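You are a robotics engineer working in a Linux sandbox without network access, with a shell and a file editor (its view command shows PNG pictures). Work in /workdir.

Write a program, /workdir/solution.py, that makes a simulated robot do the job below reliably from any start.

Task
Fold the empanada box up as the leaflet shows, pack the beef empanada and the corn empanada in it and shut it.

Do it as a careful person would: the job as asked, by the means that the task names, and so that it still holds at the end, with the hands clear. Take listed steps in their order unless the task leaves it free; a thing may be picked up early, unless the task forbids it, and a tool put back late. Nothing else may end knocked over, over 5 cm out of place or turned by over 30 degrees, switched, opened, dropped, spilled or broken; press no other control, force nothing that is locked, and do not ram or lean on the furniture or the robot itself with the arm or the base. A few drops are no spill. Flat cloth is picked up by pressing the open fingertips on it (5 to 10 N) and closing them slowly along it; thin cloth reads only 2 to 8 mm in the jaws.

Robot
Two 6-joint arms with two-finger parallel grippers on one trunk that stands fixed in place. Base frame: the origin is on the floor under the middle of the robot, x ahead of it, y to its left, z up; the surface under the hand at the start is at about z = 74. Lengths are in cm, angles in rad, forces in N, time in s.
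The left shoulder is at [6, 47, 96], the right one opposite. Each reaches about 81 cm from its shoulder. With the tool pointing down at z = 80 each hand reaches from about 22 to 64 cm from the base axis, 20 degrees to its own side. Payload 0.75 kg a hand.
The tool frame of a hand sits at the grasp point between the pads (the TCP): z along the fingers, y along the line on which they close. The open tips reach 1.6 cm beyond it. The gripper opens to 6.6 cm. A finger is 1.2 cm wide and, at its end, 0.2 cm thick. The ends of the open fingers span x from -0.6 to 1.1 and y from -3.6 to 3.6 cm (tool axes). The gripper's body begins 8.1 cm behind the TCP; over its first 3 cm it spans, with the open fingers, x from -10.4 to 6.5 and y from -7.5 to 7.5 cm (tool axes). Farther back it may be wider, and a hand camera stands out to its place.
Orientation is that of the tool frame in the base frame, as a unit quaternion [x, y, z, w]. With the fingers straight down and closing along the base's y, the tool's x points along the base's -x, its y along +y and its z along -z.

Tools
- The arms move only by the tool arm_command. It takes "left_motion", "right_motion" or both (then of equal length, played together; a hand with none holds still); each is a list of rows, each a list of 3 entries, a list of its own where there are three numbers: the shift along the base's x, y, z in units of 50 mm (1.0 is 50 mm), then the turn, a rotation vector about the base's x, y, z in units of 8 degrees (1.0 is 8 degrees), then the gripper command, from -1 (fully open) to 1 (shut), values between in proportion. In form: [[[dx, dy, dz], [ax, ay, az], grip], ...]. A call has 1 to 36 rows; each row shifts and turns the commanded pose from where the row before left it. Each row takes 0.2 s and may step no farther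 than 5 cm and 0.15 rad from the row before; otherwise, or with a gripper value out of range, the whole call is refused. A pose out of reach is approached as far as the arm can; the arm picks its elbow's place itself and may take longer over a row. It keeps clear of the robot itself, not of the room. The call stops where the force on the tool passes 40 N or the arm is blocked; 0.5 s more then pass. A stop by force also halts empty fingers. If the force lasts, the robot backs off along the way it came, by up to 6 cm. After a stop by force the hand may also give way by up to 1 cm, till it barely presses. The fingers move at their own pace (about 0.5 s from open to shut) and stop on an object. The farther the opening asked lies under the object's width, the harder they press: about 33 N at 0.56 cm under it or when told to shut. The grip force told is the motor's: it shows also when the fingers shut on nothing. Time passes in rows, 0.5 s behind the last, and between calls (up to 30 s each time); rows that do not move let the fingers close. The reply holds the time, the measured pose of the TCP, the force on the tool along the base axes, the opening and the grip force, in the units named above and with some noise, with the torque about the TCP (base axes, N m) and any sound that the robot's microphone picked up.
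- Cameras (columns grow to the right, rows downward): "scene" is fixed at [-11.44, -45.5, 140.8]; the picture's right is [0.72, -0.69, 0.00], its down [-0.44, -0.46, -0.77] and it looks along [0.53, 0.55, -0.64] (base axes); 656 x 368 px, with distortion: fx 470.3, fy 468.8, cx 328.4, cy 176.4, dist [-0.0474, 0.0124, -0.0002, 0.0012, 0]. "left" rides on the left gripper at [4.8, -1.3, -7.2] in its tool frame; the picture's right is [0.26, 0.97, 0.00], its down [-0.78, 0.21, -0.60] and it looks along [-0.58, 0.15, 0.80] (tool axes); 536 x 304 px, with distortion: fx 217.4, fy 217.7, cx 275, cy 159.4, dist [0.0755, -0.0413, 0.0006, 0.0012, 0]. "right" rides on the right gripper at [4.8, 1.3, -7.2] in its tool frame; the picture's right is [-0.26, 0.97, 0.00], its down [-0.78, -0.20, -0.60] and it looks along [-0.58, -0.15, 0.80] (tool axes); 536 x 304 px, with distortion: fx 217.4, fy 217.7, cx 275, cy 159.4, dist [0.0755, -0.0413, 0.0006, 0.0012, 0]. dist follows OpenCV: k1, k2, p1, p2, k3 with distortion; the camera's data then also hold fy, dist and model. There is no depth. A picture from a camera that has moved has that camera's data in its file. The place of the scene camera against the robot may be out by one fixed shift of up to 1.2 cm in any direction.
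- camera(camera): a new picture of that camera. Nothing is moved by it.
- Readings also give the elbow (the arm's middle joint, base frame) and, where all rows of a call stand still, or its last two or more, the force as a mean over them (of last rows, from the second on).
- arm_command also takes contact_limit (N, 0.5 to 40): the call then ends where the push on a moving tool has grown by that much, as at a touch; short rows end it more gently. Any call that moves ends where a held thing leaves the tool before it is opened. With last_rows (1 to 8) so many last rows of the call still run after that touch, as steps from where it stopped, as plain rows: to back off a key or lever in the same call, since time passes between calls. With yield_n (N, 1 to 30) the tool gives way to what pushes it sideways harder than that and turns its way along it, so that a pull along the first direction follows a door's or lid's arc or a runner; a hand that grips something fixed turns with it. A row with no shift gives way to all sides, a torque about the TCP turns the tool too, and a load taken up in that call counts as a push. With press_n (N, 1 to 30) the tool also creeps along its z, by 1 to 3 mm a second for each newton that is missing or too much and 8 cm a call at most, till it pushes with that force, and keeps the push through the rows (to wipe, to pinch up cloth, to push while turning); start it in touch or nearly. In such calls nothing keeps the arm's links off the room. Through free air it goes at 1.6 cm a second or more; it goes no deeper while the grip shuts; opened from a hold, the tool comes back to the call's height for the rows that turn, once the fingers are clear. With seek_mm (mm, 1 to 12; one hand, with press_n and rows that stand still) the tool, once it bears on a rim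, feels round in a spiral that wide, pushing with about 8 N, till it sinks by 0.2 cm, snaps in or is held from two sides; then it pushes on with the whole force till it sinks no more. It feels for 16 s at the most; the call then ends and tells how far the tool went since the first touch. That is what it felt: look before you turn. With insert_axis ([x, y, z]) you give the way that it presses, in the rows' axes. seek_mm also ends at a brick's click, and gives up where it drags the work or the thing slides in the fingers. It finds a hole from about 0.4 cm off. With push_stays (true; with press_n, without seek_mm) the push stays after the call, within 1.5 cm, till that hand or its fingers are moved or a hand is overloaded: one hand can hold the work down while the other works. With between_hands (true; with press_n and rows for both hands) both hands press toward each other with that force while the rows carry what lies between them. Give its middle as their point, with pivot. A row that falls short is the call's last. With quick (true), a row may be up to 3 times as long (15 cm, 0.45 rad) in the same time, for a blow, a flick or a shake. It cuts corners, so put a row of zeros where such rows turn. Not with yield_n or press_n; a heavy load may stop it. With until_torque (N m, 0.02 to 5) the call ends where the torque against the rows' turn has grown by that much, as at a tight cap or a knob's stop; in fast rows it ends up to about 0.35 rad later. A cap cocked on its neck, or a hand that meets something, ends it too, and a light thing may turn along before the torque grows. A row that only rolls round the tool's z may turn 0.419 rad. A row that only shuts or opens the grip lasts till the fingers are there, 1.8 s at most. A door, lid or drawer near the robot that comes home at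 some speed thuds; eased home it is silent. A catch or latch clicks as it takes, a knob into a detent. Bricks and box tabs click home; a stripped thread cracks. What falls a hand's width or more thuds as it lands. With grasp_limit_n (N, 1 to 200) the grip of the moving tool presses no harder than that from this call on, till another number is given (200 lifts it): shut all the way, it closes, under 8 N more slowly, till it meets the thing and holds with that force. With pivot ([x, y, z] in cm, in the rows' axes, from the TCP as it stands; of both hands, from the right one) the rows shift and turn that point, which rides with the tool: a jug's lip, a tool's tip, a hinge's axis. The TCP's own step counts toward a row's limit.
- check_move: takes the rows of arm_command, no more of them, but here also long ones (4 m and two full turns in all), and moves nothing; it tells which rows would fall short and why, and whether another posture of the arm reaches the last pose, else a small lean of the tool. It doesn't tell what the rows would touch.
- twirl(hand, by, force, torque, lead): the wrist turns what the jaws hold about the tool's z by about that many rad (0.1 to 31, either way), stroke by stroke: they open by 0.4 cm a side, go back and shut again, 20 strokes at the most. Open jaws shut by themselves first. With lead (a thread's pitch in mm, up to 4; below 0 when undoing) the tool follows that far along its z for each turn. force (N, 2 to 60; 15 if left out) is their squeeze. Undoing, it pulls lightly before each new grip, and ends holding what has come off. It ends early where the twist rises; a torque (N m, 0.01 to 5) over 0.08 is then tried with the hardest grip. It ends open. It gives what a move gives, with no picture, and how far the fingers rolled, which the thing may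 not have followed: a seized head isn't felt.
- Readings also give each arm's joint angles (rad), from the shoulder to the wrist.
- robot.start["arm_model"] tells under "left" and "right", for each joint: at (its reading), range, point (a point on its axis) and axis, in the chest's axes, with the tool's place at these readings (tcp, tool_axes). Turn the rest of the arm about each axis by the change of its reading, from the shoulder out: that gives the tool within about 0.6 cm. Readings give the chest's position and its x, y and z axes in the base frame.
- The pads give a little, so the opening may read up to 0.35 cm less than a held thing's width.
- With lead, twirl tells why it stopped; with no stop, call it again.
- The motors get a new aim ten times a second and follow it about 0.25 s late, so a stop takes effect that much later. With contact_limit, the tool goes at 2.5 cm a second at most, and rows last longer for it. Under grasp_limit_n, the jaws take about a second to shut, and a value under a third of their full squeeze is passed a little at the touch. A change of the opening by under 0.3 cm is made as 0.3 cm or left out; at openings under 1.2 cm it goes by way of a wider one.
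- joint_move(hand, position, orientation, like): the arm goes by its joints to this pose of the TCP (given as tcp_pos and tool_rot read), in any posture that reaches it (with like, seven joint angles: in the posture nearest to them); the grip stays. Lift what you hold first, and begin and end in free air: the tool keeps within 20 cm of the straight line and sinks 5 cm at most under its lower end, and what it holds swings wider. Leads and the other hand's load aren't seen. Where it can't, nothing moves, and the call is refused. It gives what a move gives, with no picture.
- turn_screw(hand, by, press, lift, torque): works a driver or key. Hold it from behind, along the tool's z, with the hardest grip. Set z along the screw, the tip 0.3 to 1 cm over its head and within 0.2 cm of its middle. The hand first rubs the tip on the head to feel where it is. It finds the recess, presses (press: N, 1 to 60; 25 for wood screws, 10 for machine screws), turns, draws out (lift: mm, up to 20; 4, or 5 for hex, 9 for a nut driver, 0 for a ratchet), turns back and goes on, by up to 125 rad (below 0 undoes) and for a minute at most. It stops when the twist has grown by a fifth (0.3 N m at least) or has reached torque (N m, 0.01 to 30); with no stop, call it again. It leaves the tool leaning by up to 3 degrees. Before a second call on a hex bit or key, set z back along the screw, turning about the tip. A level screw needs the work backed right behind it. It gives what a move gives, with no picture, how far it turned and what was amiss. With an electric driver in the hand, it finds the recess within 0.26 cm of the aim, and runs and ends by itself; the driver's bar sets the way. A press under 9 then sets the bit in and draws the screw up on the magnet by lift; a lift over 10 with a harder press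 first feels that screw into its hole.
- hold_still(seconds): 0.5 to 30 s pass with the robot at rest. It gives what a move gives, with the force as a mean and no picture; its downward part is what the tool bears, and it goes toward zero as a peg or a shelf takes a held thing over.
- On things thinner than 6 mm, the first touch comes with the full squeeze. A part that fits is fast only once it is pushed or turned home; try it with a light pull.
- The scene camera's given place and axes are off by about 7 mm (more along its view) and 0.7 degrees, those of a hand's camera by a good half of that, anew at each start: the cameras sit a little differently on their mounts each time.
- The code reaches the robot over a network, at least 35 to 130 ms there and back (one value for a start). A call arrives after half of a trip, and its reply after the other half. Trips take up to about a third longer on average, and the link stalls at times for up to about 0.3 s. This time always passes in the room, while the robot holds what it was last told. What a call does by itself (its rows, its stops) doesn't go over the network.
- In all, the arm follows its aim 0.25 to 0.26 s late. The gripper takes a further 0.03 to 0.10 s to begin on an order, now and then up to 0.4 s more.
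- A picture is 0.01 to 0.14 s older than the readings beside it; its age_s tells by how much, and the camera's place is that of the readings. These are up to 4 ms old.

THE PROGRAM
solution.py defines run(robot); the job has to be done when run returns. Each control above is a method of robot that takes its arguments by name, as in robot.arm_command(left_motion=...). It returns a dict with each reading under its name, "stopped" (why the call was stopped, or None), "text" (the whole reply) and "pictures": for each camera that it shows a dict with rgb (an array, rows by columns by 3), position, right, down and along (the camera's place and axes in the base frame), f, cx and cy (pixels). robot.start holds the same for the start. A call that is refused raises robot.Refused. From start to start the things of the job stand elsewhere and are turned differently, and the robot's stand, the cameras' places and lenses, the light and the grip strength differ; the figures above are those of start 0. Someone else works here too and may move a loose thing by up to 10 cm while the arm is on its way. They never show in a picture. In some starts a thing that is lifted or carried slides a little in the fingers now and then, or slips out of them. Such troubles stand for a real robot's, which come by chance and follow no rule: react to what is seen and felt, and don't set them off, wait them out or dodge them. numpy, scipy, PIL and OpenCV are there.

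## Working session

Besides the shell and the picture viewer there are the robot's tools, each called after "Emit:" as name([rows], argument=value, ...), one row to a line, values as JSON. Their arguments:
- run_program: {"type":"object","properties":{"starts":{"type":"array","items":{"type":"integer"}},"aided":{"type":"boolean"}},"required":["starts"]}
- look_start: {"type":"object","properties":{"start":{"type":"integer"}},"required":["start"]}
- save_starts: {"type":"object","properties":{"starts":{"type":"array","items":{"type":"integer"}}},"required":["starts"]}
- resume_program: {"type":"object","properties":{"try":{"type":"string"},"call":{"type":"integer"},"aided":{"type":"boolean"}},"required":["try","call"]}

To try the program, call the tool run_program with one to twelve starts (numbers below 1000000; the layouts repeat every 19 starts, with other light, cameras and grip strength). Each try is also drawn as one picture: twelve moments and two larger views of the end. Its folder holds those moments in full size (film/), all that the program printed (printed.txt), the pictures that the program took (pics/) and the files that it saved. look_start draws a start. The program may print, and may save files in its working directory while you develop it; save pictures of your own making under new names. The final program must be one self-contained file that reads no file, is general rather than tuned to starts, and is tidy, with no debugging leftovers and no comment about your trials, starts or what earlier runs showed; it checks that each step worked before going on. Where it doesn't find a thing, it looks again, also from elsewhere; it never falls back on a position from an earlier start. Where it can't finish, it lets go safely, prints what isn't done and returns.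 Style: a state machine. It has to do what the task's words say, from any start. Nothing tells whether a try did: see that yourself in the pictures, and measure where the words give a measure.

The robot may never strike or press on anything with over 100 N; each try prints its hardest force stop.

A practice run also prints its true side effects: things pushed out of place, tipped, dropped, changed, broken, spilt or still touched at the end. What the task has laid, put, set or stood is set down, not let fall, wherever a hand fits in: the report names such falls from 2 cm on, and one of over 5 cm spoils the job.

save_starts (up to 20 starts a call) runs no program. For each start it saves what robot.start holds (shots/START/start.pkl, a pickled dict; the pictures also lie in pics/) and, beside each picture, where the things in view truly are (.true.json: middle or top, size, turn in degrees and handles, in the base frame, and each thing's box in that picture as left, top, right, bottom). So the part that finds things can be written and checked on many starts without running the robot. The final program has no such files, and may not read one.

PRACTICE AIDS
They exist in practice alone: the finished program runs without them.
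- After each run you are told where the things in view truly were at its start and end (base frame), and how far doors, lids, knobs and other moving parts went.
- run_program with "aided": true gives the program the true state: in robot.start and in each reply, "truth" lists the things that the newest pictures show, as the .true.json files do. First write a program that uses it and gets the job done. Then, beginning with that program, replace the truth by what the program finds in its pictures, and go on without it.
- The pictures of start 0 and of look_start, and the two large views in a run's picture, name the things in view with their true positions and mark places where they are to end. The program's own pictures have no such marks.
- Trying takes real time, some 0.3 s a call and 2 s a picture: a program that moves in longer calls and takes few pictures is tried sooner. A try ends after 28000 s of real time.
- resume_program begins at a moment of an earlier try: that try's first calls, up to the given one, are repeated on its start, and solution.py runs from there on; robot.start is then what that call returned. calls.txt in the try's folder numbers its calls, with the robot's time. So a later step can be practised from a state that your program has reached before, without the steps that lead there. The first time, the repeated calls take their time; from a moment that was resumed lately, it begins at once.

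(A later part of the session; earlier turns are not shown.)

View /workdir/v/a.png

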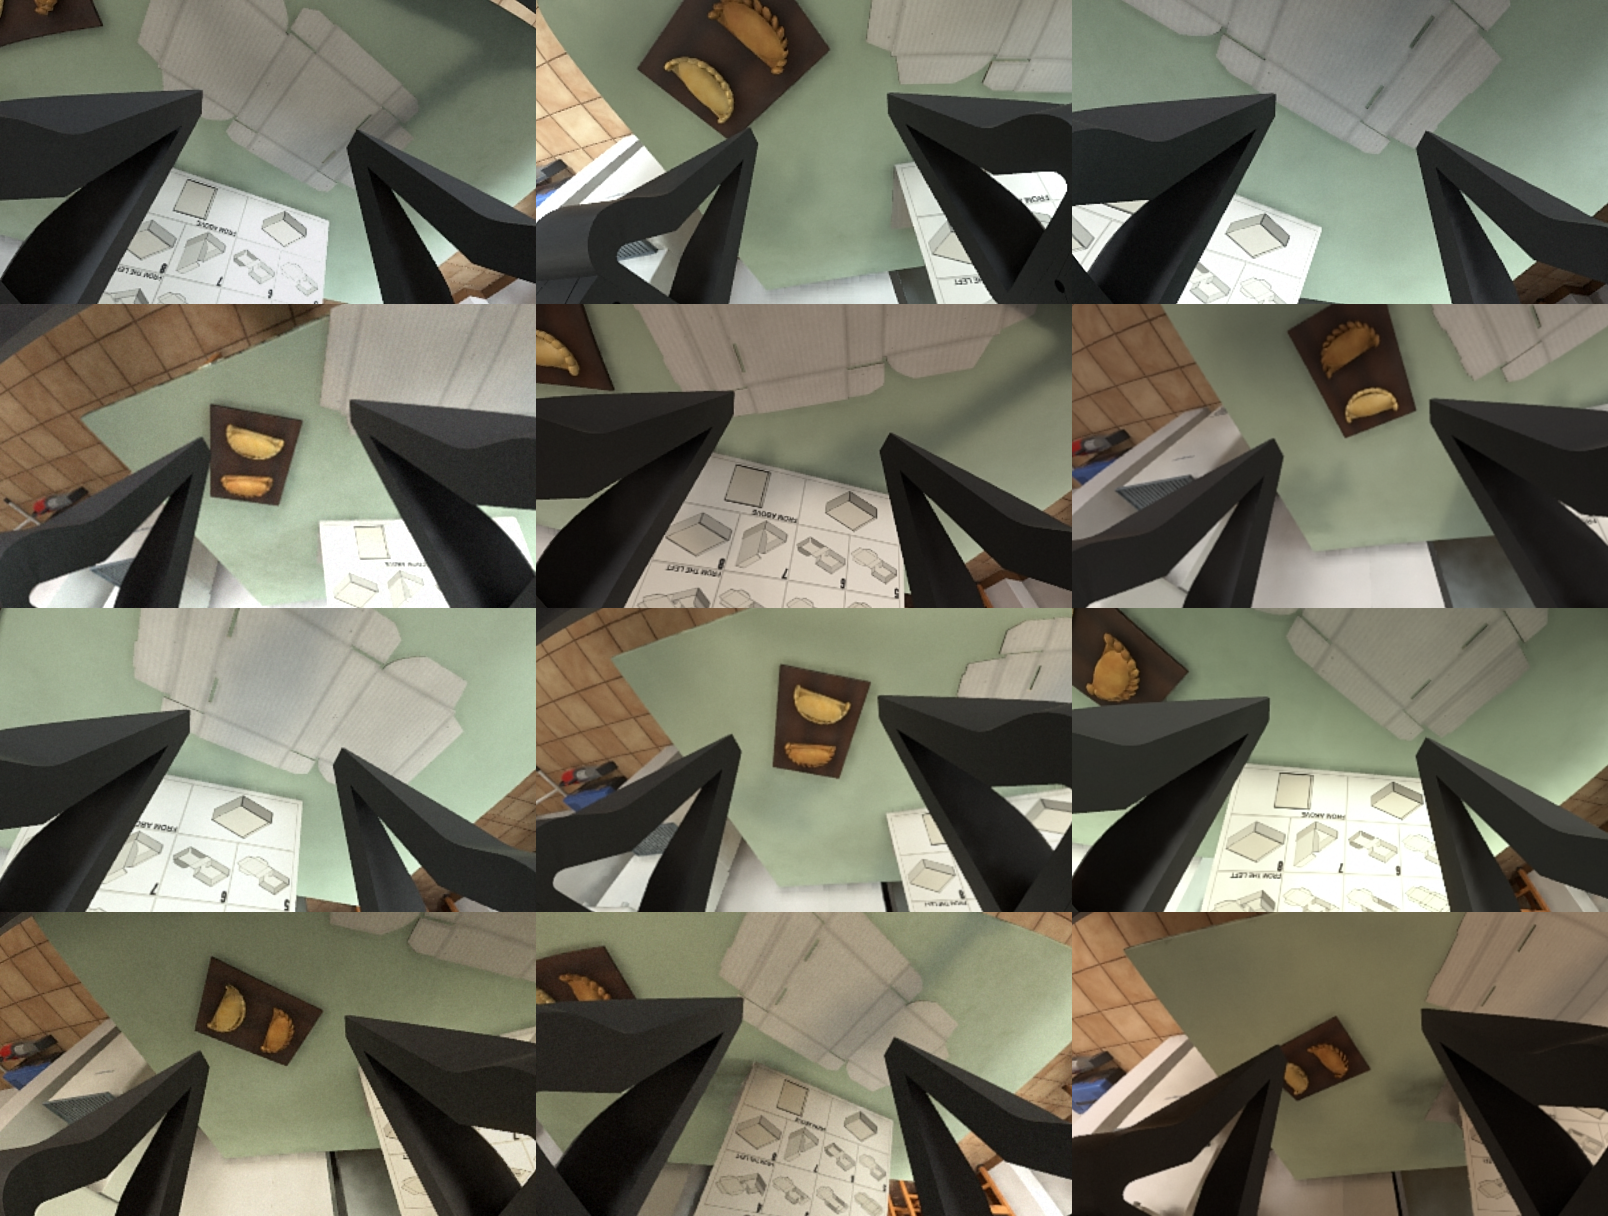

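```bash
cd /workdir; cat > geo0.py <<'E'
import json,glob,numpy as np
from collections import defaultdict
acc=defaultdict(lambda: defaultdict(list))
for i in range(19):
    T={}
    for f in glob.glob(f'shots/{i}/pics/*.true.json'):
        for t in json.load(open(f))['things']: T[t['name']]=t
    b=T['empanada box']
    # refine yaw from the pivots
    c=np.array(b['centre']);a=np.radians(b['yaw'])
    R=np.array([[np.cos(a),-np.sin(a),0],[np.sin(a),np.cos(a),0],[0,0,1]])
    for n,t in T.items():
        if 'box' not in n: continue
        for k in('centre','pivot','top'):
            if k in t: acc[n][k].append(R.T@(np.array(t[k])-c))
        if 'handles' in t: acc[n]['h'].append(R.T@(np.array(t['handles'][0])-c))
        if 'axis' in t: acc[n]['axis'].append(R.T@np.array(t['axis']))
        if 'shut_open' in t: acc[n]['so'].append(t['shut_open']+[t['now']])
for n in acc:
    print(n,{k:np.round(np.mean(v,0),2).tolist() for k,v in acc[n].items()},len(acc[n]['centre']))
E
python3 geo0.py; python3 -c "
import cv2
m=cv2.imread('shots/10/pics/000_scene.png')
import numpy as np
src=np.float32([[60,228],[207,88],[278,182],[197,337]]);dst=np.float32([[0,0],[1400,0],[1400,1000],[0,1000]])
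cv2.imwrite('v/a.png',cv2.warpPerspective(m,cv2.getPerspectiveTransform(src,dst),(1400,1000),flags=cv2.INTER_CUBIC))"
```

```text
empanada box {'centre': [0.0, 0.0, 0.0]} 19
empanada box inside {'top': [0.01, 0.16, 0.2]} 0
empanada box lid flap {'centre': [0.04, 28.26, 0.0], 'pivot': [0.03, 26.46, 0.0], 'h': [0.03, 29.36, 0.0], 'axis': [1.0, 0.0, 0.0], 'so': [90.0, 0.0, 0.0]} 9
empanada box left lid wing {'centre': [-9.43, 19.59, 0.0], 'pivot': [-7.74, 19.32, 0.0], 'h': [-10.64, 20.61, 0.0], 'axis': [-0.0, 1.0, 0.0], 'so': [90.0, 0.0, 0.0]} 10
empanada box lid {'centre': [-0.0, 19.32, 0.0], 'pivot': [0.01, 12.15, 0.0], 'axis': [1.0, -0.0, 0.0], 'so': [90.0, 0.0, 0.0]} 16
empanada box right back ear {'centre': [10.38, 9.86, 0.0], 'pivot': [10.47, 7.32, 0.0], 'h': [9.97, 11.76, 0.0], 'axis': [1.0, 0.0, 0.0], 'so': [90.0, 0.0, 0.0]} 16
empanada box back wall {'centre': [-0.02, 9.94, 0.0], 'pivot': [-0.01, 7.65, 0.0], 'axis': [1.0, 0.0, 0.0], 'so': [90.0, 0.0, 0.0]} 19
empanada box right lid wing {'centre': [9.42, 19.6, 0.0], 'pivot': [7.71, 19.3, 0.0], 'h': [10.6, 20.6, 0.0], 'axis': [-0.0, -1.0, 0.0], 'so': [90.0, 0.0, 0.0]} 9
empanada box right side {'centre': [10.43, 0.01, 0.0], 'pivot': [8.16, -0.01, 0.0], 'axis': [0.0, -1.0, 0.0], 'so': [90.0, 0.0, 0.0]} 19
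empanada box left back ear {'centre': [-10.39, 9.84, 0.0], 'pivot': [-10.47, 7.3, 0.0], 'h': [-9.48, 11.76, 0.0], 'axis': [1.0, 0.0, 0.0], 'so': [90.0, 0.0, 0.0]} 18
empanada box left side {'centre': [-10.41, -0.01, 0.0], 'pivot': [-8.15, -0.0, 0.0], 'axis': [-0.0, 1.0, 0.0], 'so': [90.0, 0.0, 0.0]} 19
empanada box front wall {'centre': [0.01, -9.94, 0.0], 'pivot': [0.01, -7.66, 0.0], 'axis': [-1.0, -0.0, 0.0], 'so': [90.0, 0.0, 0.0]} 19
empanada box right front ear {'centre': [10.4, -10.18, 0.0], 'pivot': [10.48, -7.33, 0.0], 'h': [9.98, -12.4, 0.0], 'axis': [-1.0, -0.0, 0.0], 'so': [90.0, 0.0, 0.0]} 16
empanada box wall top {'centre': [0.03, -12.51, 0.0], 'pivot': [0.02, -12.15, 0.0], 'axis': [-1.0, -0.0, 0.0], 'so': [90.0, 0.0, 0.0]} 16
empanada box left front ear {'centre': [-10.38, -10.19, 0.0], 'pivot': [-10.45, -7.34, 0.0], 'h': [-9.46, -12.41, 0.0], 'axis': [-1.0, -0.0, 0.0], 'so': [90.0, 0.0, 0.0]} 14
empanada box inner wall {'centre': [0.02, -15.07, 0.0], 'pivot': [0.01, -12.84, 0.0], 'h': [0.03, -16.48, 0.0], 'axis': [-1.0, -0.0, 0.0], 'so': [90.0, 0.0, 0.0]} 13
empanada box leaflet {'centre': [-29.55, -9.78, 13.2]} 1
```

View /workdir/v/a.png

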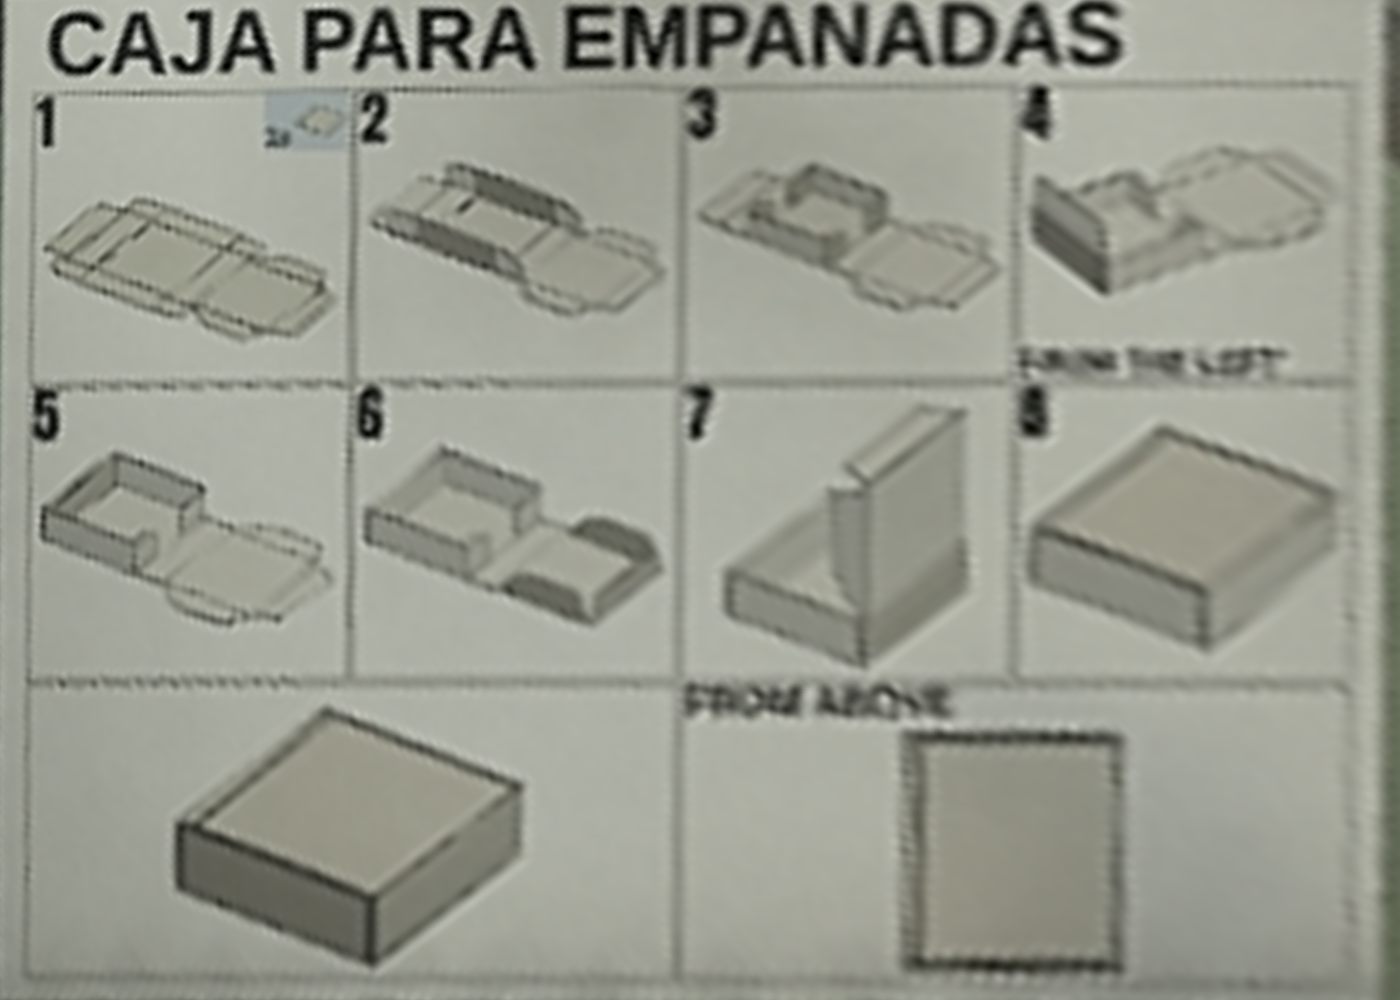

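```bash
cd /workdir; python3 -c "
import pkgutil
print([m.name for m in pkgutil.iter_modules() if 'site-packages' in str(getattr(m.module_finder,'path',''))])"; which gcc g++ cc clang
cat > solution.py <<'E'
import numpy as np, json, os
from scipy.spatial.transform import Rotation as Rot
DOWN=Rot.from_quat([0,1,0,0])
def pose(r,h): return np.array(r[h+'_tcp_pos']),Rot.from_quat(r[h+'_tool_rot'])
def run(robot):
    print(os.getcwd(), os.listdir('.'))
    print([a for a in dir(robot) if not a.startswith('_')])
    st={'r':robot.start}
    def go(h,p,R,g=-1):
        p0,R0=pose(st['r'],h)
        d=np.array(p)-p0; w=(R*R0.inv()).as_rotvec()
        n=int(max(np.linalg.norm(d)/3,np.linalg.norm(w)/0.12))+1
        rows=[[(d/n/5).tolist(),(np.degrees(w)/n/8).tolist(),g]]*n
        while rows:
            st['r']=robot.arm_command(**{h+'_motion':rows[:36]}); rows=rows[36:]
        print(h,'want',np.round(p,2),np.round(R.as_quat(),3)); print(st['r']['text'], list(st['r']['pictures']), [k for k in st['r'] if k not in robot.start])
    print(robot.start['truth'])
    rz=lambda a:Rot.from_euler('z',a,degrees=True)
    ry=lambda a:Rot.from_euler('y',a,degrees=True)
    go('right',[38,-30,100],DOWN)
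    go('left',[44,20,90],ry(30)*DOWN)
    r=robot.camera(camera='left'); print(r['text'])
    go('left',[50,5,92],ry(-25)*DOWN)
    r=robot.camera(camera='left'); print(r['text'])
    go('left',[55,8,88],ry(-25)*DOWN)
    r=robot.camera(camera='left')
    r=robot.camera(camera='scene'); print(r['text']); print(r.get('truth'))
E
```

```text
['OpenGL', 'PIL', 'absl', 'etils', 'fsspec', 'glfw', 'importlib_resources', 'mujoco', 'numpy', 'scipy', 'typing_extensions', 'zipp']which: no gcc in (/usr/local/sbin:/usr/local/bin:/usr/sbin:/usr/bin:/sbin:/bin)
which: no g++ in (/usr/local/sbin:/usr/local/bin:/usr/sbin:/usr/bin:/sbin:/bin)
which: no cc in (/usr/local/sbin:/usr/local/bin:/usr/sbin:/usr/bin:/sbin:/bin)
which: no clang in (/usr/local/sbin:/usr/local/bin:/usr/sbin:/usr/bin:/sbin:/bin)
```

Emit:
run_program(starts=[0], aided=true)

```text
start 0: the program ran to its end; ended at 7 s after 8 calls; force stops 0; side effects: none; picture: runs/002_start0/film.png
truly, at the start (base frame, cm): empanada box middle [41.8, 21.8, 74.1], turned 164.0 degrees; beef empanada middle [34.4, -21.6, 76.1], turned 32.0 degrees; empanada box inside top [41.7, 21.7, 74.3], turned 164.0 degrees; corn empanada middle [38.7, -30.7, 76.1], turned 17.0 degrees; serving board middle [36.5, -26.1, 74.4], turned 25.0 degrees; empanada box lid flap middle [34.0, -5.3, 74.1], turned to 0.0 degrees (shut 90.0, open 0.0); empanada box left lid wing middle [45.4, 0.4, 74.1], turned to 0.0 degrees (shut 90.0, open 0.0); empanada box lid middle [36.5, 3.3, 74.1], turned to 0.0 degrees (shut 90.0, open 0.0); empanada box right back ear middle [29.1, 15.2, 74.1], turned to 0.0 degrees (shut 90.0, open 0.0); empanada box back wall middle [39.1, 12.3, 74.1], turned to -0.0 degrees (shut 90.0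, open 0.0); empanada box right lid wing middle [27.3, 5.6, 74.1], turned to 0.0 degrees (shut 90.0, open 0.0); empanada box right side middle [31.8, 24.7, 74.1], turned to 0.0 degrees (shut 90.0, open 0.0); empanada box left back ear middle [49.1, 9.5, 74.1], turned to 0.0 degrees (shut 90.0, open 0.0); empanada box left side middle [51.8, 19.0, 74.1], turned to 0.0 degrees (shut 90.0, open 0.0); empanada box front wall middle [44.5, 31.4, 74.1], turned to -0.0 degrees (shut 90.0, open 0.0); empanada box right front ear middle [34.6, 34.5, 74.1], turned to -0.0 degrees (shut 90.0, open 0.0)
truly, at the end (base frame, cm): empanada box middle [41.8, 21.8, 74.1], turned 164.0 degrees; beef empanada middle [34.4, -21.6, 76.1], turned 32.0 degrees; empanada box inside top [41.7, 21.7, 74.3], turned 164.0 degrees; corn empanada middle [38.7, -30.7, 76.1], turned 17.0 degrees; empanada box left back ear middle [49.1, 9.5, 74.1], turned to 0.0 degrees (shut 90.0, open 0.0); empanada box left side middle [51.8, 19.0, 74.1], turned to 0.0 degrees (shut 90.0, open 0.0); empanada box left lid wing middle [45.4, 0.4, 74.1], turned to 0.0 degrees (shut 90.0, open 0.0); empanada box leaflet middle [72.3, 13.8, 87.3], turned -95.0 degrees; empanada box back wall middle [39.1, 12.3, 74.1], turned to -0.0 degrees (shut 90.0, open 0.0); empanada box lid middle [36.5, 3.3, 74.1], turned to 0.0 degrees (shut 90.0, open 0.0); empanada box left front ear middle [54.6, 28.8, 74.1], turned to -0.0 degrees (shut 90.0, open 0.0); serving board middle [36.5, -26.1, 74.4], turned 25.0 degrees; empanada box lid flap middle [34.0, -5.3, 74.1], turned to 0.0 degrees (shut 90.0, open 0.0); empanada box front wall middle [44.5, 31.4, 74.1], turned to -0.0 degrees (shut 90.0, open 0.0); empanada box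 right back ear middle [29.1, 15.2, 74.1], turned to 0.0 degrees (shut 90.0, open 0.0); empanada box wall top middle [45.2, 33.9, 74.1], turned to -0.0 degrees (shut 90.0, open 0.0)
truly, parts that move: empanada box lid flap turns from 90 (shut) to 0 (open) degrees: 0 at the start, 0 to 0 on the way, 0 at the end; empanada box left lid wing turns from 90 (shut) to 0 (open) degrees: 0 at the start, 0 to 0 on the way, 0 at the end; empanada box lid turns from 90 (shut) to 0 (open) degrees: 0 at the start, 0 to 0 on the way, 0 at the end; empanada box right back ear turns from 90 (shut) to 0 (open) degrees: 0 at the start, 0 to 0 on the way, 0 at the end; empanada box back wall turns from 90 (shut) to 0 (open) degrees: -0 at the start, -0 to -0 on the way, -0 at the end; empanada box right lid wing turns from 90 (shut) to 0 (open) degrees: 0 at the start, 0 to 0 on the way, 0 at the end; empanada box right side turns from 90 (shut) to 0 (open) degrees: 0 at the start, 0 to 0 on the way, 0 at the end; empanada box left back ear turns from 90 (shut) to 0 (open) degrees: 0 at the start, 0 to 0 on the way, 0 at the end
z': [74.8, 77.3]}, {'name': 'empanada box inside', 'top': [41.7, 21.7, 74.3], 'size': [13.6, 11.6], 'yaw': 164.0}, {'name': 'corn empanada', 'centre': [38.7, -30.7, 76.1], 'size': [9.4, 4.4, 2.5], 'yaw': 17.0, 'tilt': 0, 'foot_top_z': [74.8, 77.3]}, {'name': 'empanada box left back ear', 'centre': [49.1, 9.5, 74.1], 'handles': [[47.7, 7.9, 74.1]], 'moves': 'turns', 'axis': [-0.96, 0.27, 0.0], 'pivot': [49.8, 11.9, 74.1], 'now': 0.0, 'shut_open': [90.0, 0.0]}, {'name': 'empanada box left side', 'centre': [51.8, 19.0, 74.1], 'moves': 'turns', 'axis': [-0.27, -0.96, 0.0], 'pivot': [49.6, 19.6, 74.1], 'now': 0.0, 'shut_open': [90.0, 0.0]}, {'name': 'empanada box left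 lid wing', 'centre': [45.4, 0.4, 74.1], 'handles': [[46.3, -0.9, 74.1]], 'moves': 'turns', 'axis': [-0.27, -0.96, 0.0], 'pivot': [43.9, 1.1, 74.1], 'now': 0.0, 'shut_open': [90.0, 0.0]}, {'name': 'empanada box leaflet', 'centre': [72.3, 13.8, 87.3], 'size': [42.0, 19.3, 26.5], 'yaw': -95.0, 'tilt': 0, 'foot_top_z': [74.0, 100.5]}, {'name': 'empanada box back wall', 'centre': [39.1, 12.3, 74.1], 'moves': 'turns', 'axis': [-0.96, 0.27, 0.0], 'pivot': [39.7, 14.5, 74.1], 'now': -0.0, 'shut_open': [90.0, 0.0]}, {'name': 'empanada box lid', 'centre': [36.5, 3.3, 74.1], 'moves': 'turns', 'axis': [-0.96, 0.27, 0.0], 'pivot': [38.4, 10.1, 74.1], 'now': 0.0, 'shut_open': [90.0, 0.0]}, {'name': 'empanada box left front ear', 'centre': [54.6, 28.8, 74.1], 'handles': [[54.3, 31.2, 74.1]], 'moves': 'turns', 'axis': [0.96, -0.27, 0.0], 'pivot': [53.9, 26.0, 74.1], 'now': -0.0, 'shut_open': [90.0, 0.0]}, {'name': 'serving board', 'centre': [36.5, -26.1, 74.4], 'size': [15.0, 21.0, 0.8], 'yaw': 25.0, 'tilt': 0, 'foot_top_z': [74.0, 74.8]}, {'name': 'empanada box lid flap', 'centre': [34.0, -5.3, 74.1], 'handles': [[33.7, -6.4, 74.1]], 'moves': 'turns', 'axis': [-0.96, 0.27, 0.0], 'pivot': [34.5, -3.6, 74.1], 'now': 0.0, 'shut_open': [90.0, 0.0]}, {'name': 'empanada box front wall', 'centre': [44.5, 31.4, 74.1], 'moves': 'turns', 'axis': [0.96, -0.27, 0.0], 'pivot': [43.9, 29.2, 74.1], 'now': -0.0, 'shut_open': [90.0, 0.0]}, {'name': 'empanada box right back ear', 'centre': [29.1, 15.2, 74.1], 'handles': [[29.0, 13.3, 74.1]], 'moves': 'turns', 'axis': [-0.96, 0.27, 0.0], 'pivot': [29.7, 17.7, 74.1], 'now': 0.0, 'shut_open': [90.0, 0.0]}, {'name': 'empanada box wall top', 'centre': [45.2, 33.9, 74.1], 'moves': 'turns', 'axis': [0.96, -0.27, 0.0], 'pivot': [45.1, 33.5, 74.1], 'now': -0.0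, 'shut_open': [90.0, 0.0]}]
```

```bash
cd /workdir; ls runs runs/002_start0 runs/002_start0/*/ | head -70; cat runs/002_start0/calls.txt | cut -c1-250; grep -v "^\[{" runs/002_start0/printed.txt | cut -c1-400 | head -60
```

```text
runs:
002_start0

runs/002_start0:
calls.txt
film
film.png
pics
printed.txt
solution.py

runs/002_start0/film/:
00_0s.png
01_0s.png
02_6s.png
03_6s.png
04_6s.png
05_6s.png
06_7s.png
07_7s.png
08_7s.png
09_7s.png
10_7s.png
11_7s.png

runs/002_start0/pics/:
000_left.json
000_left.png
000_right.json
000_right.png
000_scene.json
000_scene.png
003_left.json
003_left.png
006_left.json
006_left.png
008_left.json
008_left.png
009_scene.json
009_scene.png
1 1.6 s arm_command
2 3.5 s arm_command
3 3.6 s camera
4 5.9 s arm_command
5 6.0 s camera
6 7.1 s arm_command
7 7.2 s camera
8 7.3 s camera
/workdir/runs/002_start0 ['.link', 'solution.py', 'printed.txt', 'pics']
['Refused', 'start']
right want [ 38 -30 100] [0. 1. 0. 0.]
time_s: 1.6
left_tcp_pos: [33.61, 11.21, 104.2]
left_tool_rot: [0.002, 1.0, 0.01, -0.005]
left_ft_force: [-0.3, 1.6, -0.1]
left_moment: [-0.04, 0.02, 0.01]
left_opening: 6.6
left_finger_force: 0.0
left_joint angles: [0.916, 0.344, 0.0, 1.162, -0.003, 1.658, 0.911]
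left_elbow: [15.62, 34.49, 122.2]
right_tcp_pos: [38.16, -29.55, 100.03]
right_tool_rot: [0.002, 1.0, 0.0, -0.003]
right_ft_force: [4.9, 2.0, 1.5]
right_moment: [-0.02, 0.04, -0.09]
right_opening: 6.6
right_finger_force: 0.1
right_joint angles: [0.496, 0.042, 0.0, 1.719, 0.003, 1.384, 0.497]
right_elbow: [12.39, -43.6, 125.71]
right joints allow a turn about the tool's z of: [2.443, -3.491]
chest position: [0.01, 0.0, 96.0]
chest axes: [[1.0, 0.0, 0.0], [0.0, 1.0, 0.0], [0.0, 0.0, 1.0]] [] ["right joints allow a turn about the tool's z of"]
left want [44 20 90] [ 0.     0.966  0.    -0.259]
time_s: 3.5
left_tcp_pos: [43.56, 20.15, 90.03]
left_tool_rot: [-0.008, 0.965, -0.001, -0.261]
left_ft_force: [-6.8, 4.3, 0.5]
left_moment: [0.03, -0.04, 0.07]
left_opening: 6.6
left_finger_force: 0.0
left_joint angles: [0.511, 0.771, 0.0, 1.002, 0.264, 1.826, 0.534]
left_elbow: [28.0, 34.7, 113.29]
right_tcp_pos: [38.11, -29.6, 99.98]
right_tool_rot: [0.001, 1.0, 0.0, -0.003]
right_ft_force: [4.4, 3.0, 0.3]
right_moment: [0.0, 0.08, -0.07]
right_opening: 6.6
right_finger_force: 0.1
right_joint angles: [0.496, 0.042, 0.0, 1.723, 0.003, 1.382, 0.496]
right_elbow: [12.29, -43.63, 125.71]
left joints allow a turn about the tool's z of: [3.491, -2.443]
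chest position: [0.01, 0.0, 96.0]
chest axes: [[1.0, 0.0, 0.0], [0.0, 1.0, 0.0], [0.0, 0.0, 1.0]] [] ["left joints allow a turn about the tool's z of"]
taken
left want [50  5 92] [0.    0.976 0.    0.216]
time_s: 5.9
left_tcp_pos: [50.1, 5.31, 91.58]
left_tool_rot: [0.013, 0.978, 0.005, 0.208]
left_ft_force: [-6.5, 6.4, -0.8]
left_moment: [0.05, 0.06, -0.01]
left_opening: 6.6
left_finger_force: 0.1
left_joint angles: [0.86, 0.78, 0.0, 0.901, -0.34, 1.203, 0.916]
left_elbow: [22.5, 27.8, 113.1]
right_tcp_pos: [38.09, -29.63, 99.98]
right_tool_rot: [0.001, 1.0, 0.0, -0.003]
right_ft_force: [3.4, 3.0, -0.1]
right_moment: [-0.01, 0.04, -0.06]
right_opening: 6.6
```

View /workdir/runs/002_start0/film.png

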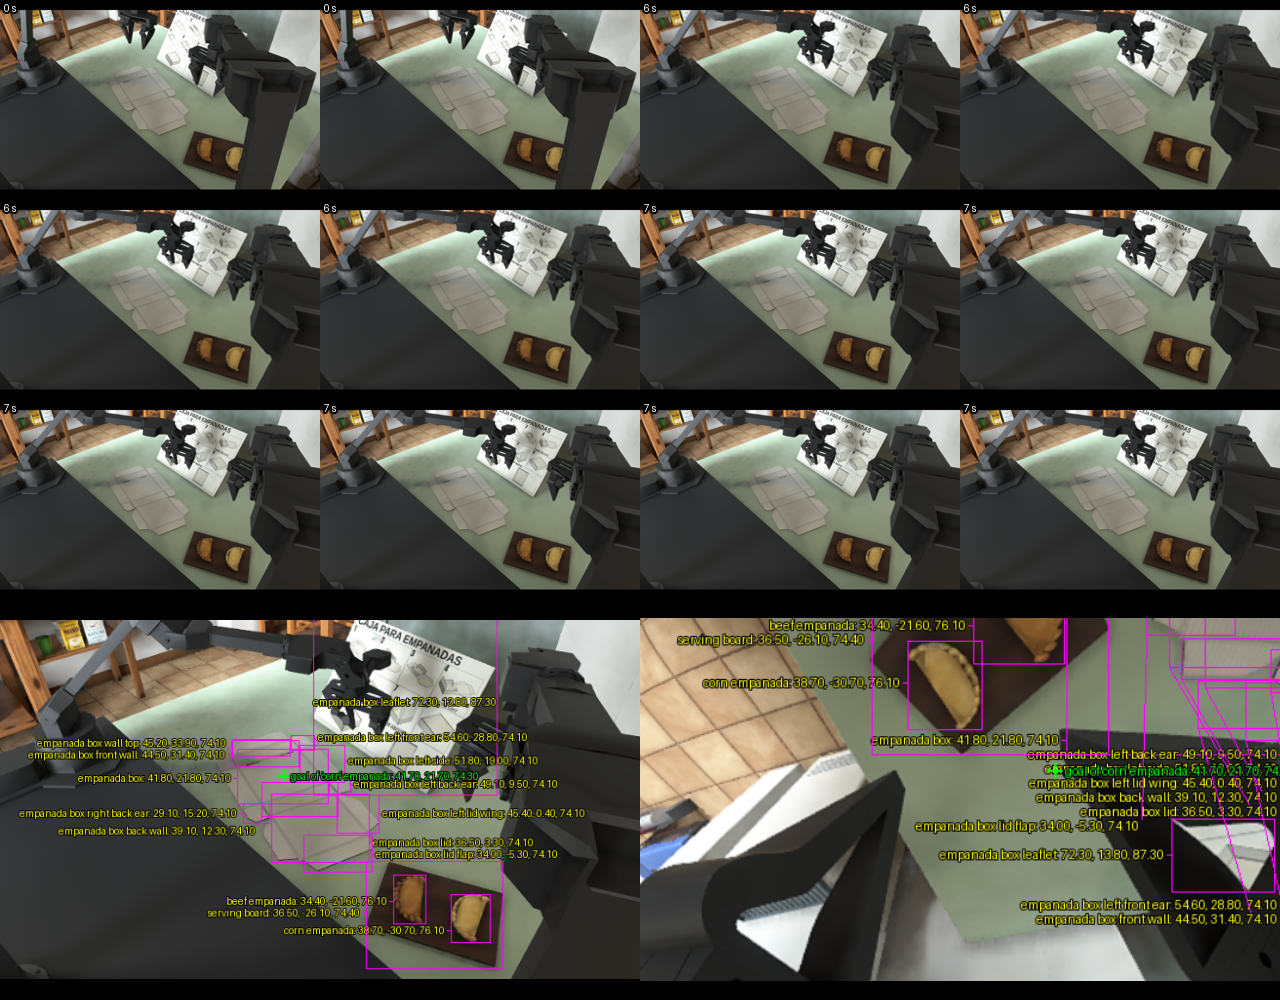

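```bash
cd /workdir; python3 -c "
import cv2,numpy as np
d='runs/002_start0/pics/'
ims=[cv2.resize(cv2.imread(d+f),None,fx=1.7,fy=1.7,interpolation=cv2.INTER_CUBIC) for f in ('003_left.png','006_left.png','008_left.png')]
ims[1]=ims[1][::-1,::-1];ims[2]=ims[2][::-1,::-1]
s=cv2.imread(d+'009_scene.png')[0:152,250:518]
ims.append(cv2.resize(s,ims[0].shape[1::-1],interpolation=cv2.INTER_CUBIC))
cv2.imwrite('v/a.png',np.vstack([np.hstack(ims[:2]),np.hstack(ims[2:])]))"; python3 -c "import mujoco; print(mujoco.__version__)"
```

```text
3.10.0
```

View /workdir/v/a.png

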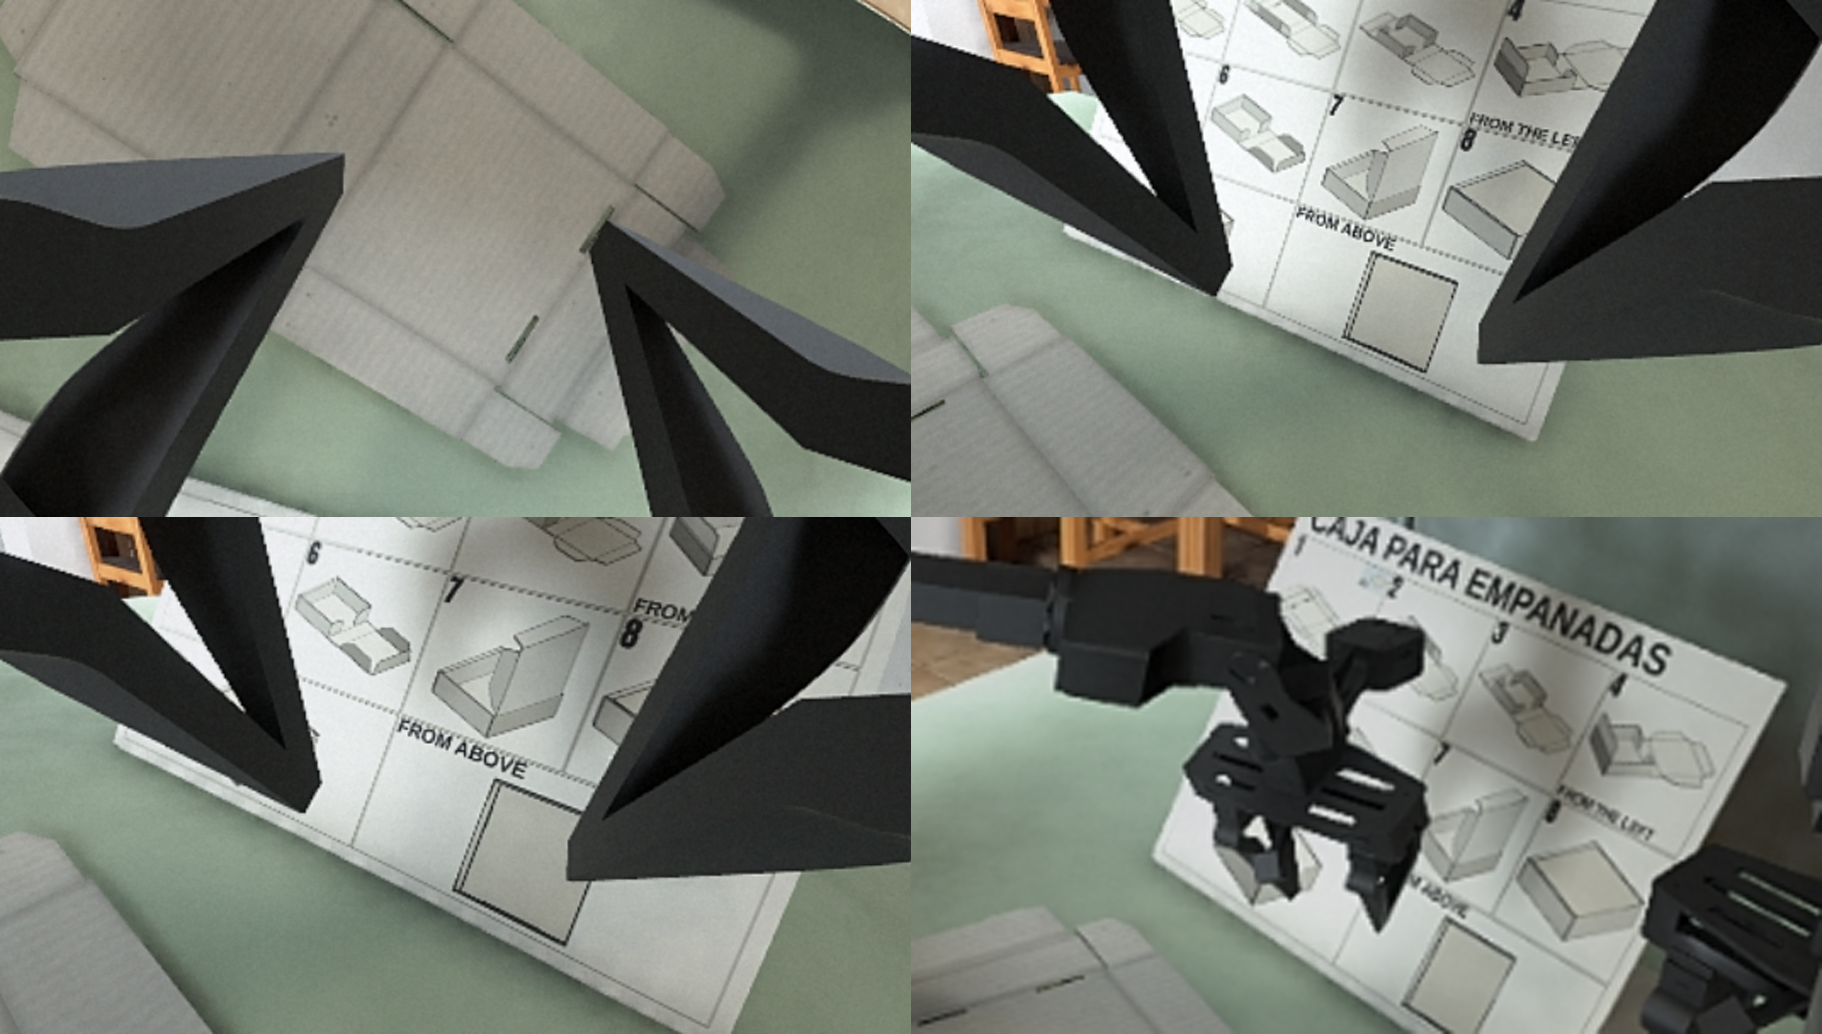

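```bash
cd /workdir; cat > dev.py <<'E'
import numpy as np, json, os, pickle, cv2
from scipy.spatial.transform import Rotation as Rot
DOWN=Rot.from_quat([0,1,0,0])
rx=lambda a:Rot.from_euler('x',a,degrees=True)
ry=lambda a:Rot.from_euler('y',a,degrees=True)
rz=lambda a:Rot.from_euler('z',a,degrees=True)
A=np.array
SHORT={'empanada box '+k:v for k,v in {'left side':'Ls','right side':'Rs','left front ear':'Lfe','right front ear':'Rfe','left back ear':'Lbe','right back ear':'Rbe','front wall':'Fw','wall top':'Wt','inner wall':'Iw','back wall':'Bw','lid':'Lid','lid flap':'Flap','left lid wing':'Lw','right lid wing':'Rw'}.items()}
def tool(az,tilt,roll=0):
    "fingers lean toward azimuth az by tilt; roll 0: tool x (small camera) is on the trailing/lower side"
    return rz(az)*ry(-tilt)*DOWN*rz(roll)
class Dev:
    def __init__(s,robot):
        s.robot=robot; s.r=robot.start; s.f=open('log.txt','w'); s.n=0
        s.cmd={h:s.meas(h) for h in('left','right')}
        s.g={h:1-2*s.r[h+'_opening']/6.6 for h in('left','right')}
        for h in s.g: s.g[h]=float(np.clip(s.g[h],-1,1))
        s.T={}; s.upd(s.r); s.rec=[]
    def log(s,*a): print(*a,file=s.f,flush=True)
    def upd(s,r):
        for t in r.get('truth',[]) or []: s.T[t['name']]=t
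    def meas(s,h): return A(s.r[h+'_tcp_pos']),Rot.from_quat(s.r[h+'_tool_rot'])
    def box(s):
        b=s.T['empanada box']; return A(b['centre'][:2]+[74.0]),rz(b['yaw'])
    def state(s,r=None):
        tr=(r or s.r).get('truth',[])
        o=' '.join(f"{SHORT[t['name']]}={t['now']:.0f}" for t in tr if t['name'] in SHORT and abs(t['now'])>0.5)
        b=[t for t in tr if t['name']=='empanada box']
        return (f"box {b[0]['centre']} y{b[0]['yaw']:.0f} t{b[0]['tilt']} " if b else 'box? ')+o
    def rep(s,tag,hs):
        o=f"{s.n} {tag} t={s.r['time_s']}"
        for h in hs:
            p,R=s.meas(h); e=s.cmd[h][0]-p
            o+=f" |{h[0]} p{np.round(p,2).tolist()} e{np.round(e,2).tolist()} ea{np.degrees((s.cmd[h][1]*R.inv()).magnitude()):.1f} F{s.r[h+'_ft_force']} o{s.r[h+'_opening']}"
        if s.r['stopped']: o+=' STOP '+s.r['stopped']
        ex=[l for l in s.r['text'].split('\n') if not l.startswith(('time_s','left_','right_','chest','left joints','right joints'))]
        s.log(o,'|',s.state(),*ex)
    def rows(s,h,pts):
        p,R=s.cmd[h]; out=[]
        for q,Q,g in pts:
            out.append([((q-p)/5).tolist(),(np.degrees((Q*R.inv()).as_rotvec())/8).tolist(),float(g)]); p,R=q,Q
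        return out
    def play(s,tag,paths,**kw):
        n=len(next(iter(paths.values())))
        for i in range(0,n,36):
            a={h+'_motion':s.rows(h,p[i:i+36]) for h,p in paths.items()}
            s.r=s.robot.arm_command(**a,**kw); s.n+=1; s.upd(s.r)
            for h,p in paths.items():
                l=p[i:i+36][-1]; s.cmd[h]=(l[0],l[1]); s.g[h]=l[2]
            s.rep(tag,paths)
            if s.r['stopped']:
                for h in paths: s.cmd[h]=s.meas(h)
                break
        return s.r
    def line(s,h,p,R,g,n,piv=(0,0,0)):
        p0,R0=s.cmd[h]; R=R0 if R is None else R; piv=A(piv,float)
        a=p0+R0.apply(piv); p=a if p is None else A(p,float); g=s.g[h] if g is None else g
        w=(R*R0.inv()).as_rotvec(); out=[]
        for k in range(1,n+1):
            Q=Rot.from_rotvec(w*k/n)*R0; out.append((a+(p-a)*k/n-Q.apply(piv),Q,g))
        return out
    def go(s,tag,h,p=None,R=None,g=None,step=3,piv=(0,0,0),n=1,**kw):
        p0,R0=s.cmd[h]
        d=0 if p is None else np.linalg.norm(A(p)-p0-R0.apply(A(piv,float))); w=0 if R is None else (R*R0.inv()).magnitude()
        n=max(n,int(np.ceil(max(d/step,w/0.12))))
        return s.play(tag,{h:s.line(h,p,R,g,n,piv)},**kw)
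    def pic(s,*cams):
        for c in cams:
            r=s.robot.camera(camera=c); s.n+=1; s.upd(r); p=r['pictures'][c]
            s.rec.append(dict(n=s.n,cam=c,pic=p,truth=r.get('truth'),r={k:v for k,v in s.r.items() if k not in('pictures','truth','text')}))
            cv2.imwrite(f'p{s.n:03d}_{c}.png',p['rgb'][:,:,::-1]); s.log(s.n,'pic',c,s.state(r))
        pickle.dump(s.rec,open('rec.pkl','wb'))
E
cat > mont.py <<'E'
import sys,glob,cv2,numpy as np
d=sorted(glob.glob('/workdir/runs/*'))[-1] if sys.argv[1]=='last' else glob.glob(f'/workdir/runs/{sys.argv[1]}*')[0]
pat=sys.argv[2] if len(sys.argv)>2 else ''
cols=int(sys.argv[3]) if len(sys.argv)>3 else 3
sc=float(sys.argv[4]) if len(sys.argv)>4 else 1
fs=sorted(glob.glob(d+'/p[0-9]*.png'))
import re
fs=[f for f in fs if re.search(pat,f.split('/')[-1])]
ims=[]
for f in fs:
    m=cv2.resize(cv2.imread(f),(int(536*sc),int(304*sc)),interpolation=cv2.INTER_CUBIC if sc>1 else cv2.INTER_AREA); cv2.putText(m,f.split('/')[-1][1:-4],(3,15),0,0.55,(0,255,255),1); ims.append(m)
while len(ims)%cols: ims.append(np.zeros_like(ims[0]))
cv2.imwrite('/workdir/v/a.png',np.vstack([np.hstack(ims[i:i+cols]) for i in range(0,len(ims),cols)])); print(d,len(fs))
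E
cat > solution.py <<'E'
import sys; sys.path.insert(0,'/workdir')
from dev import *
def run(robot):
    d=Dev(robot); c,B=d.box(); yaw=d.T['empanada box']['yaw']
    P=lambda x,y,z:c+B.apply([x,y,z]); TIP=(0,0,1.6)
    d.go('L above','left',P(0,0,6),tool(-80,20),1,piv=TIP)
    d.go('R above','right',P(0,-21,6),tool(yaw+90,40,90),-1,piv=TIP)
    d.pic('scene','left','right')
    for z in (2,1,0.5,0,-0.5,-1,-1.5): d.go(f'L z{z}','left',P(0,0,z),piv=TIP,step=1,n=2)
    d.go('L zero','left',n=2)
    d.go('L zero','left',n=2)
    d.pic('scene','left','right')
    d.go('L drag','left',P(0,2,-1.5),piv=TIP,step=0.5)
    d.pic('scene')
    d.go('L back','left',P(0,0,-1.5),piv=TIP,step=0.5)
    d.pic('scene')
E
```

```text
(no output)
```

Emit:
run_program(starts=[7], aided=true)

```text
start 7: the program ran to its end; ended at 19 s after 21 calls; force stops 0; side effects: ebox is still touched; picture: runs/003_start7/film.png
truly, at the start (base frame, cm): empanada box middle [35.9, 8.4, 74.1], turned 9.0 degrees; beef empanada middle [34.5, -17.4, 76.1], turned -12.0 degrees; empanada box inside top [35.9, 8.6, 74.3], turned 9.0 degrees; corn empanada middle [31.2, -26.9, 76.1], turned -27.0 degrees; serving board middle [32.8, -22.1, 74.4], turned -19.0 degrees; empanada box back wall middle [34.3, 18.2, 74.1], turned to -0.0 degrees (shut 90.0, open 0.0); empanada box left side middle [25.6, 6.7, 74.1], turned to 0.0 degrees (shut 90.0, open 0.0); empanada box left back ear middle [24.0, 16.5, 74.1], turned to 0.0 degrees (shut 90.0, open 0.0); empanada box right side middle [46.2, 10.1, 74.1], turned to 0.0 degrees (shut 90.0, open 0.0); empanada box right back ear middle [44.6, 19.9, 74.1], turned to 0.0 degrees (shut 90.0, open 0.0); empanada box front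 wall middle [37.5, -1.4, 74.1], turned to -0.0 degrees (shut 90.0, open 0.0); empanada box lid middle [32.8, 27.5, 74.1], turned to 0.0 degrees (shut 90.0, open 0.0); empanada box left front ear middle [27.3, -3.3, 74.1], turned to -0.0 degrees (shut 90.0, open 0.0); empanada box wall top middle [38.0, -3.9, 74.1], turned to -0.0 degrees (shut 90.0, open 0.0); empanada box left lid wing middle [23.4, 26.2, 74.1], turned to 0.0 degrees (shut 90.0, open 0.0); empanada box inner wall middle [38.4, -6.4, 74.1], turned to 0.0 degrees (shut 90.0, open 0.0)
truly, at the end (base frame, cm): empanada box middle [36.5, 8.4, 74.1], turned 10.0 degrees; beef empanada middle [34.5, -17.4, 76.1], turned -12.0 degrees; empanada box inside top [36.4, 8.5, 74.3], turned 10.0 degrees; corn empanada middle [31.2, -26.9, 76.1], turned -27.0 degrees; empanada box back wall middle [34.8, 18.1, 74.2], turned to 0.0 degrees (shut 90.0, open 0.0); empanada box inner wall middle [39.0, -6.5, 74.2], turned to -0.0 degrees (shut 90.0, open 0.0); empanada box right side middle [46.7, 10.1, 74.2], turned to 0.0 degrees (shut 90.0, open 0.0); empanada box left side middle [26.2, 6.6, 74.2], turned to 0.0 degrees (shut 90.0, open 0.0); empanada box front wall middle [38.1, -1.4, 74.2], turned to 0.0 degrees (shut 90.0, open 0.0); empanada box wall top middle [38.6, -4.0, 74.2], turned to -0.0 degrees (shut 90.0, open 0.0); serving board middle [32.8, -22.1, 74.4], turned -19.0 degrees; empanada box right back ear middle [45.0, 19.9, 74.2], turned to 0.0 degrees (shut 90.0, open 0.0); empanada box left back ear middle [24.5, 16.3, 74.2], turned to 0.0 degrees (shut 90.0, open 0.0); empanada box right front ear middle [48.4, 0.1, 74.2], turned to 0.0 degrees (shut 90.0, open 0.0); empanada box left front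 ear middle [27.9, -3.4, 74.2], turned to 0.0 degrees (shut 90.0, open 0.0); empanada box lid middle [33.2, 27.4, 74.2], turned to -0.0 degrees (shut 90.0, open 0.0)
truly, parts that move: empanada box back wall turns from 90 (shut) to 0 (open) degrees: -0 at the start, -0 to -0 on the way, 0 at the end; empanada box left side turns from 90 (shut) to 0 (open) degrees: 0 at the start, 0 to 0 on the way, 0 at the end; empanada box left back ear turns from 90 (shut) to 0 (open) degrees: 0 at the start, 0 to 0 on the way, 0 at the end; empanada box right side turns from 90 (shut) to 0 (open) degrees: 0 at the start, 0 to 0 on the way, 0 at the end; empanada box right back ear turns from 90 (shut) to 0 (open) degrees: 0 at the start, 0 to 0 on the way, 0 at the end; empanada box front wall turns from 90 (shut) to 0 (open) degrees: -0 at the start, -0 to -0 on the way, 0 at the end; empanada box lid turns from 90 (shut) to 0 (open) degrees: 0 at the start, 0 to 0 on the way, -0 at the end; empanada box left front ear turns from 90 (shut) to 0 (open) degrees: -0 at the start, -0 to -0 on the way, 0 at the end
```

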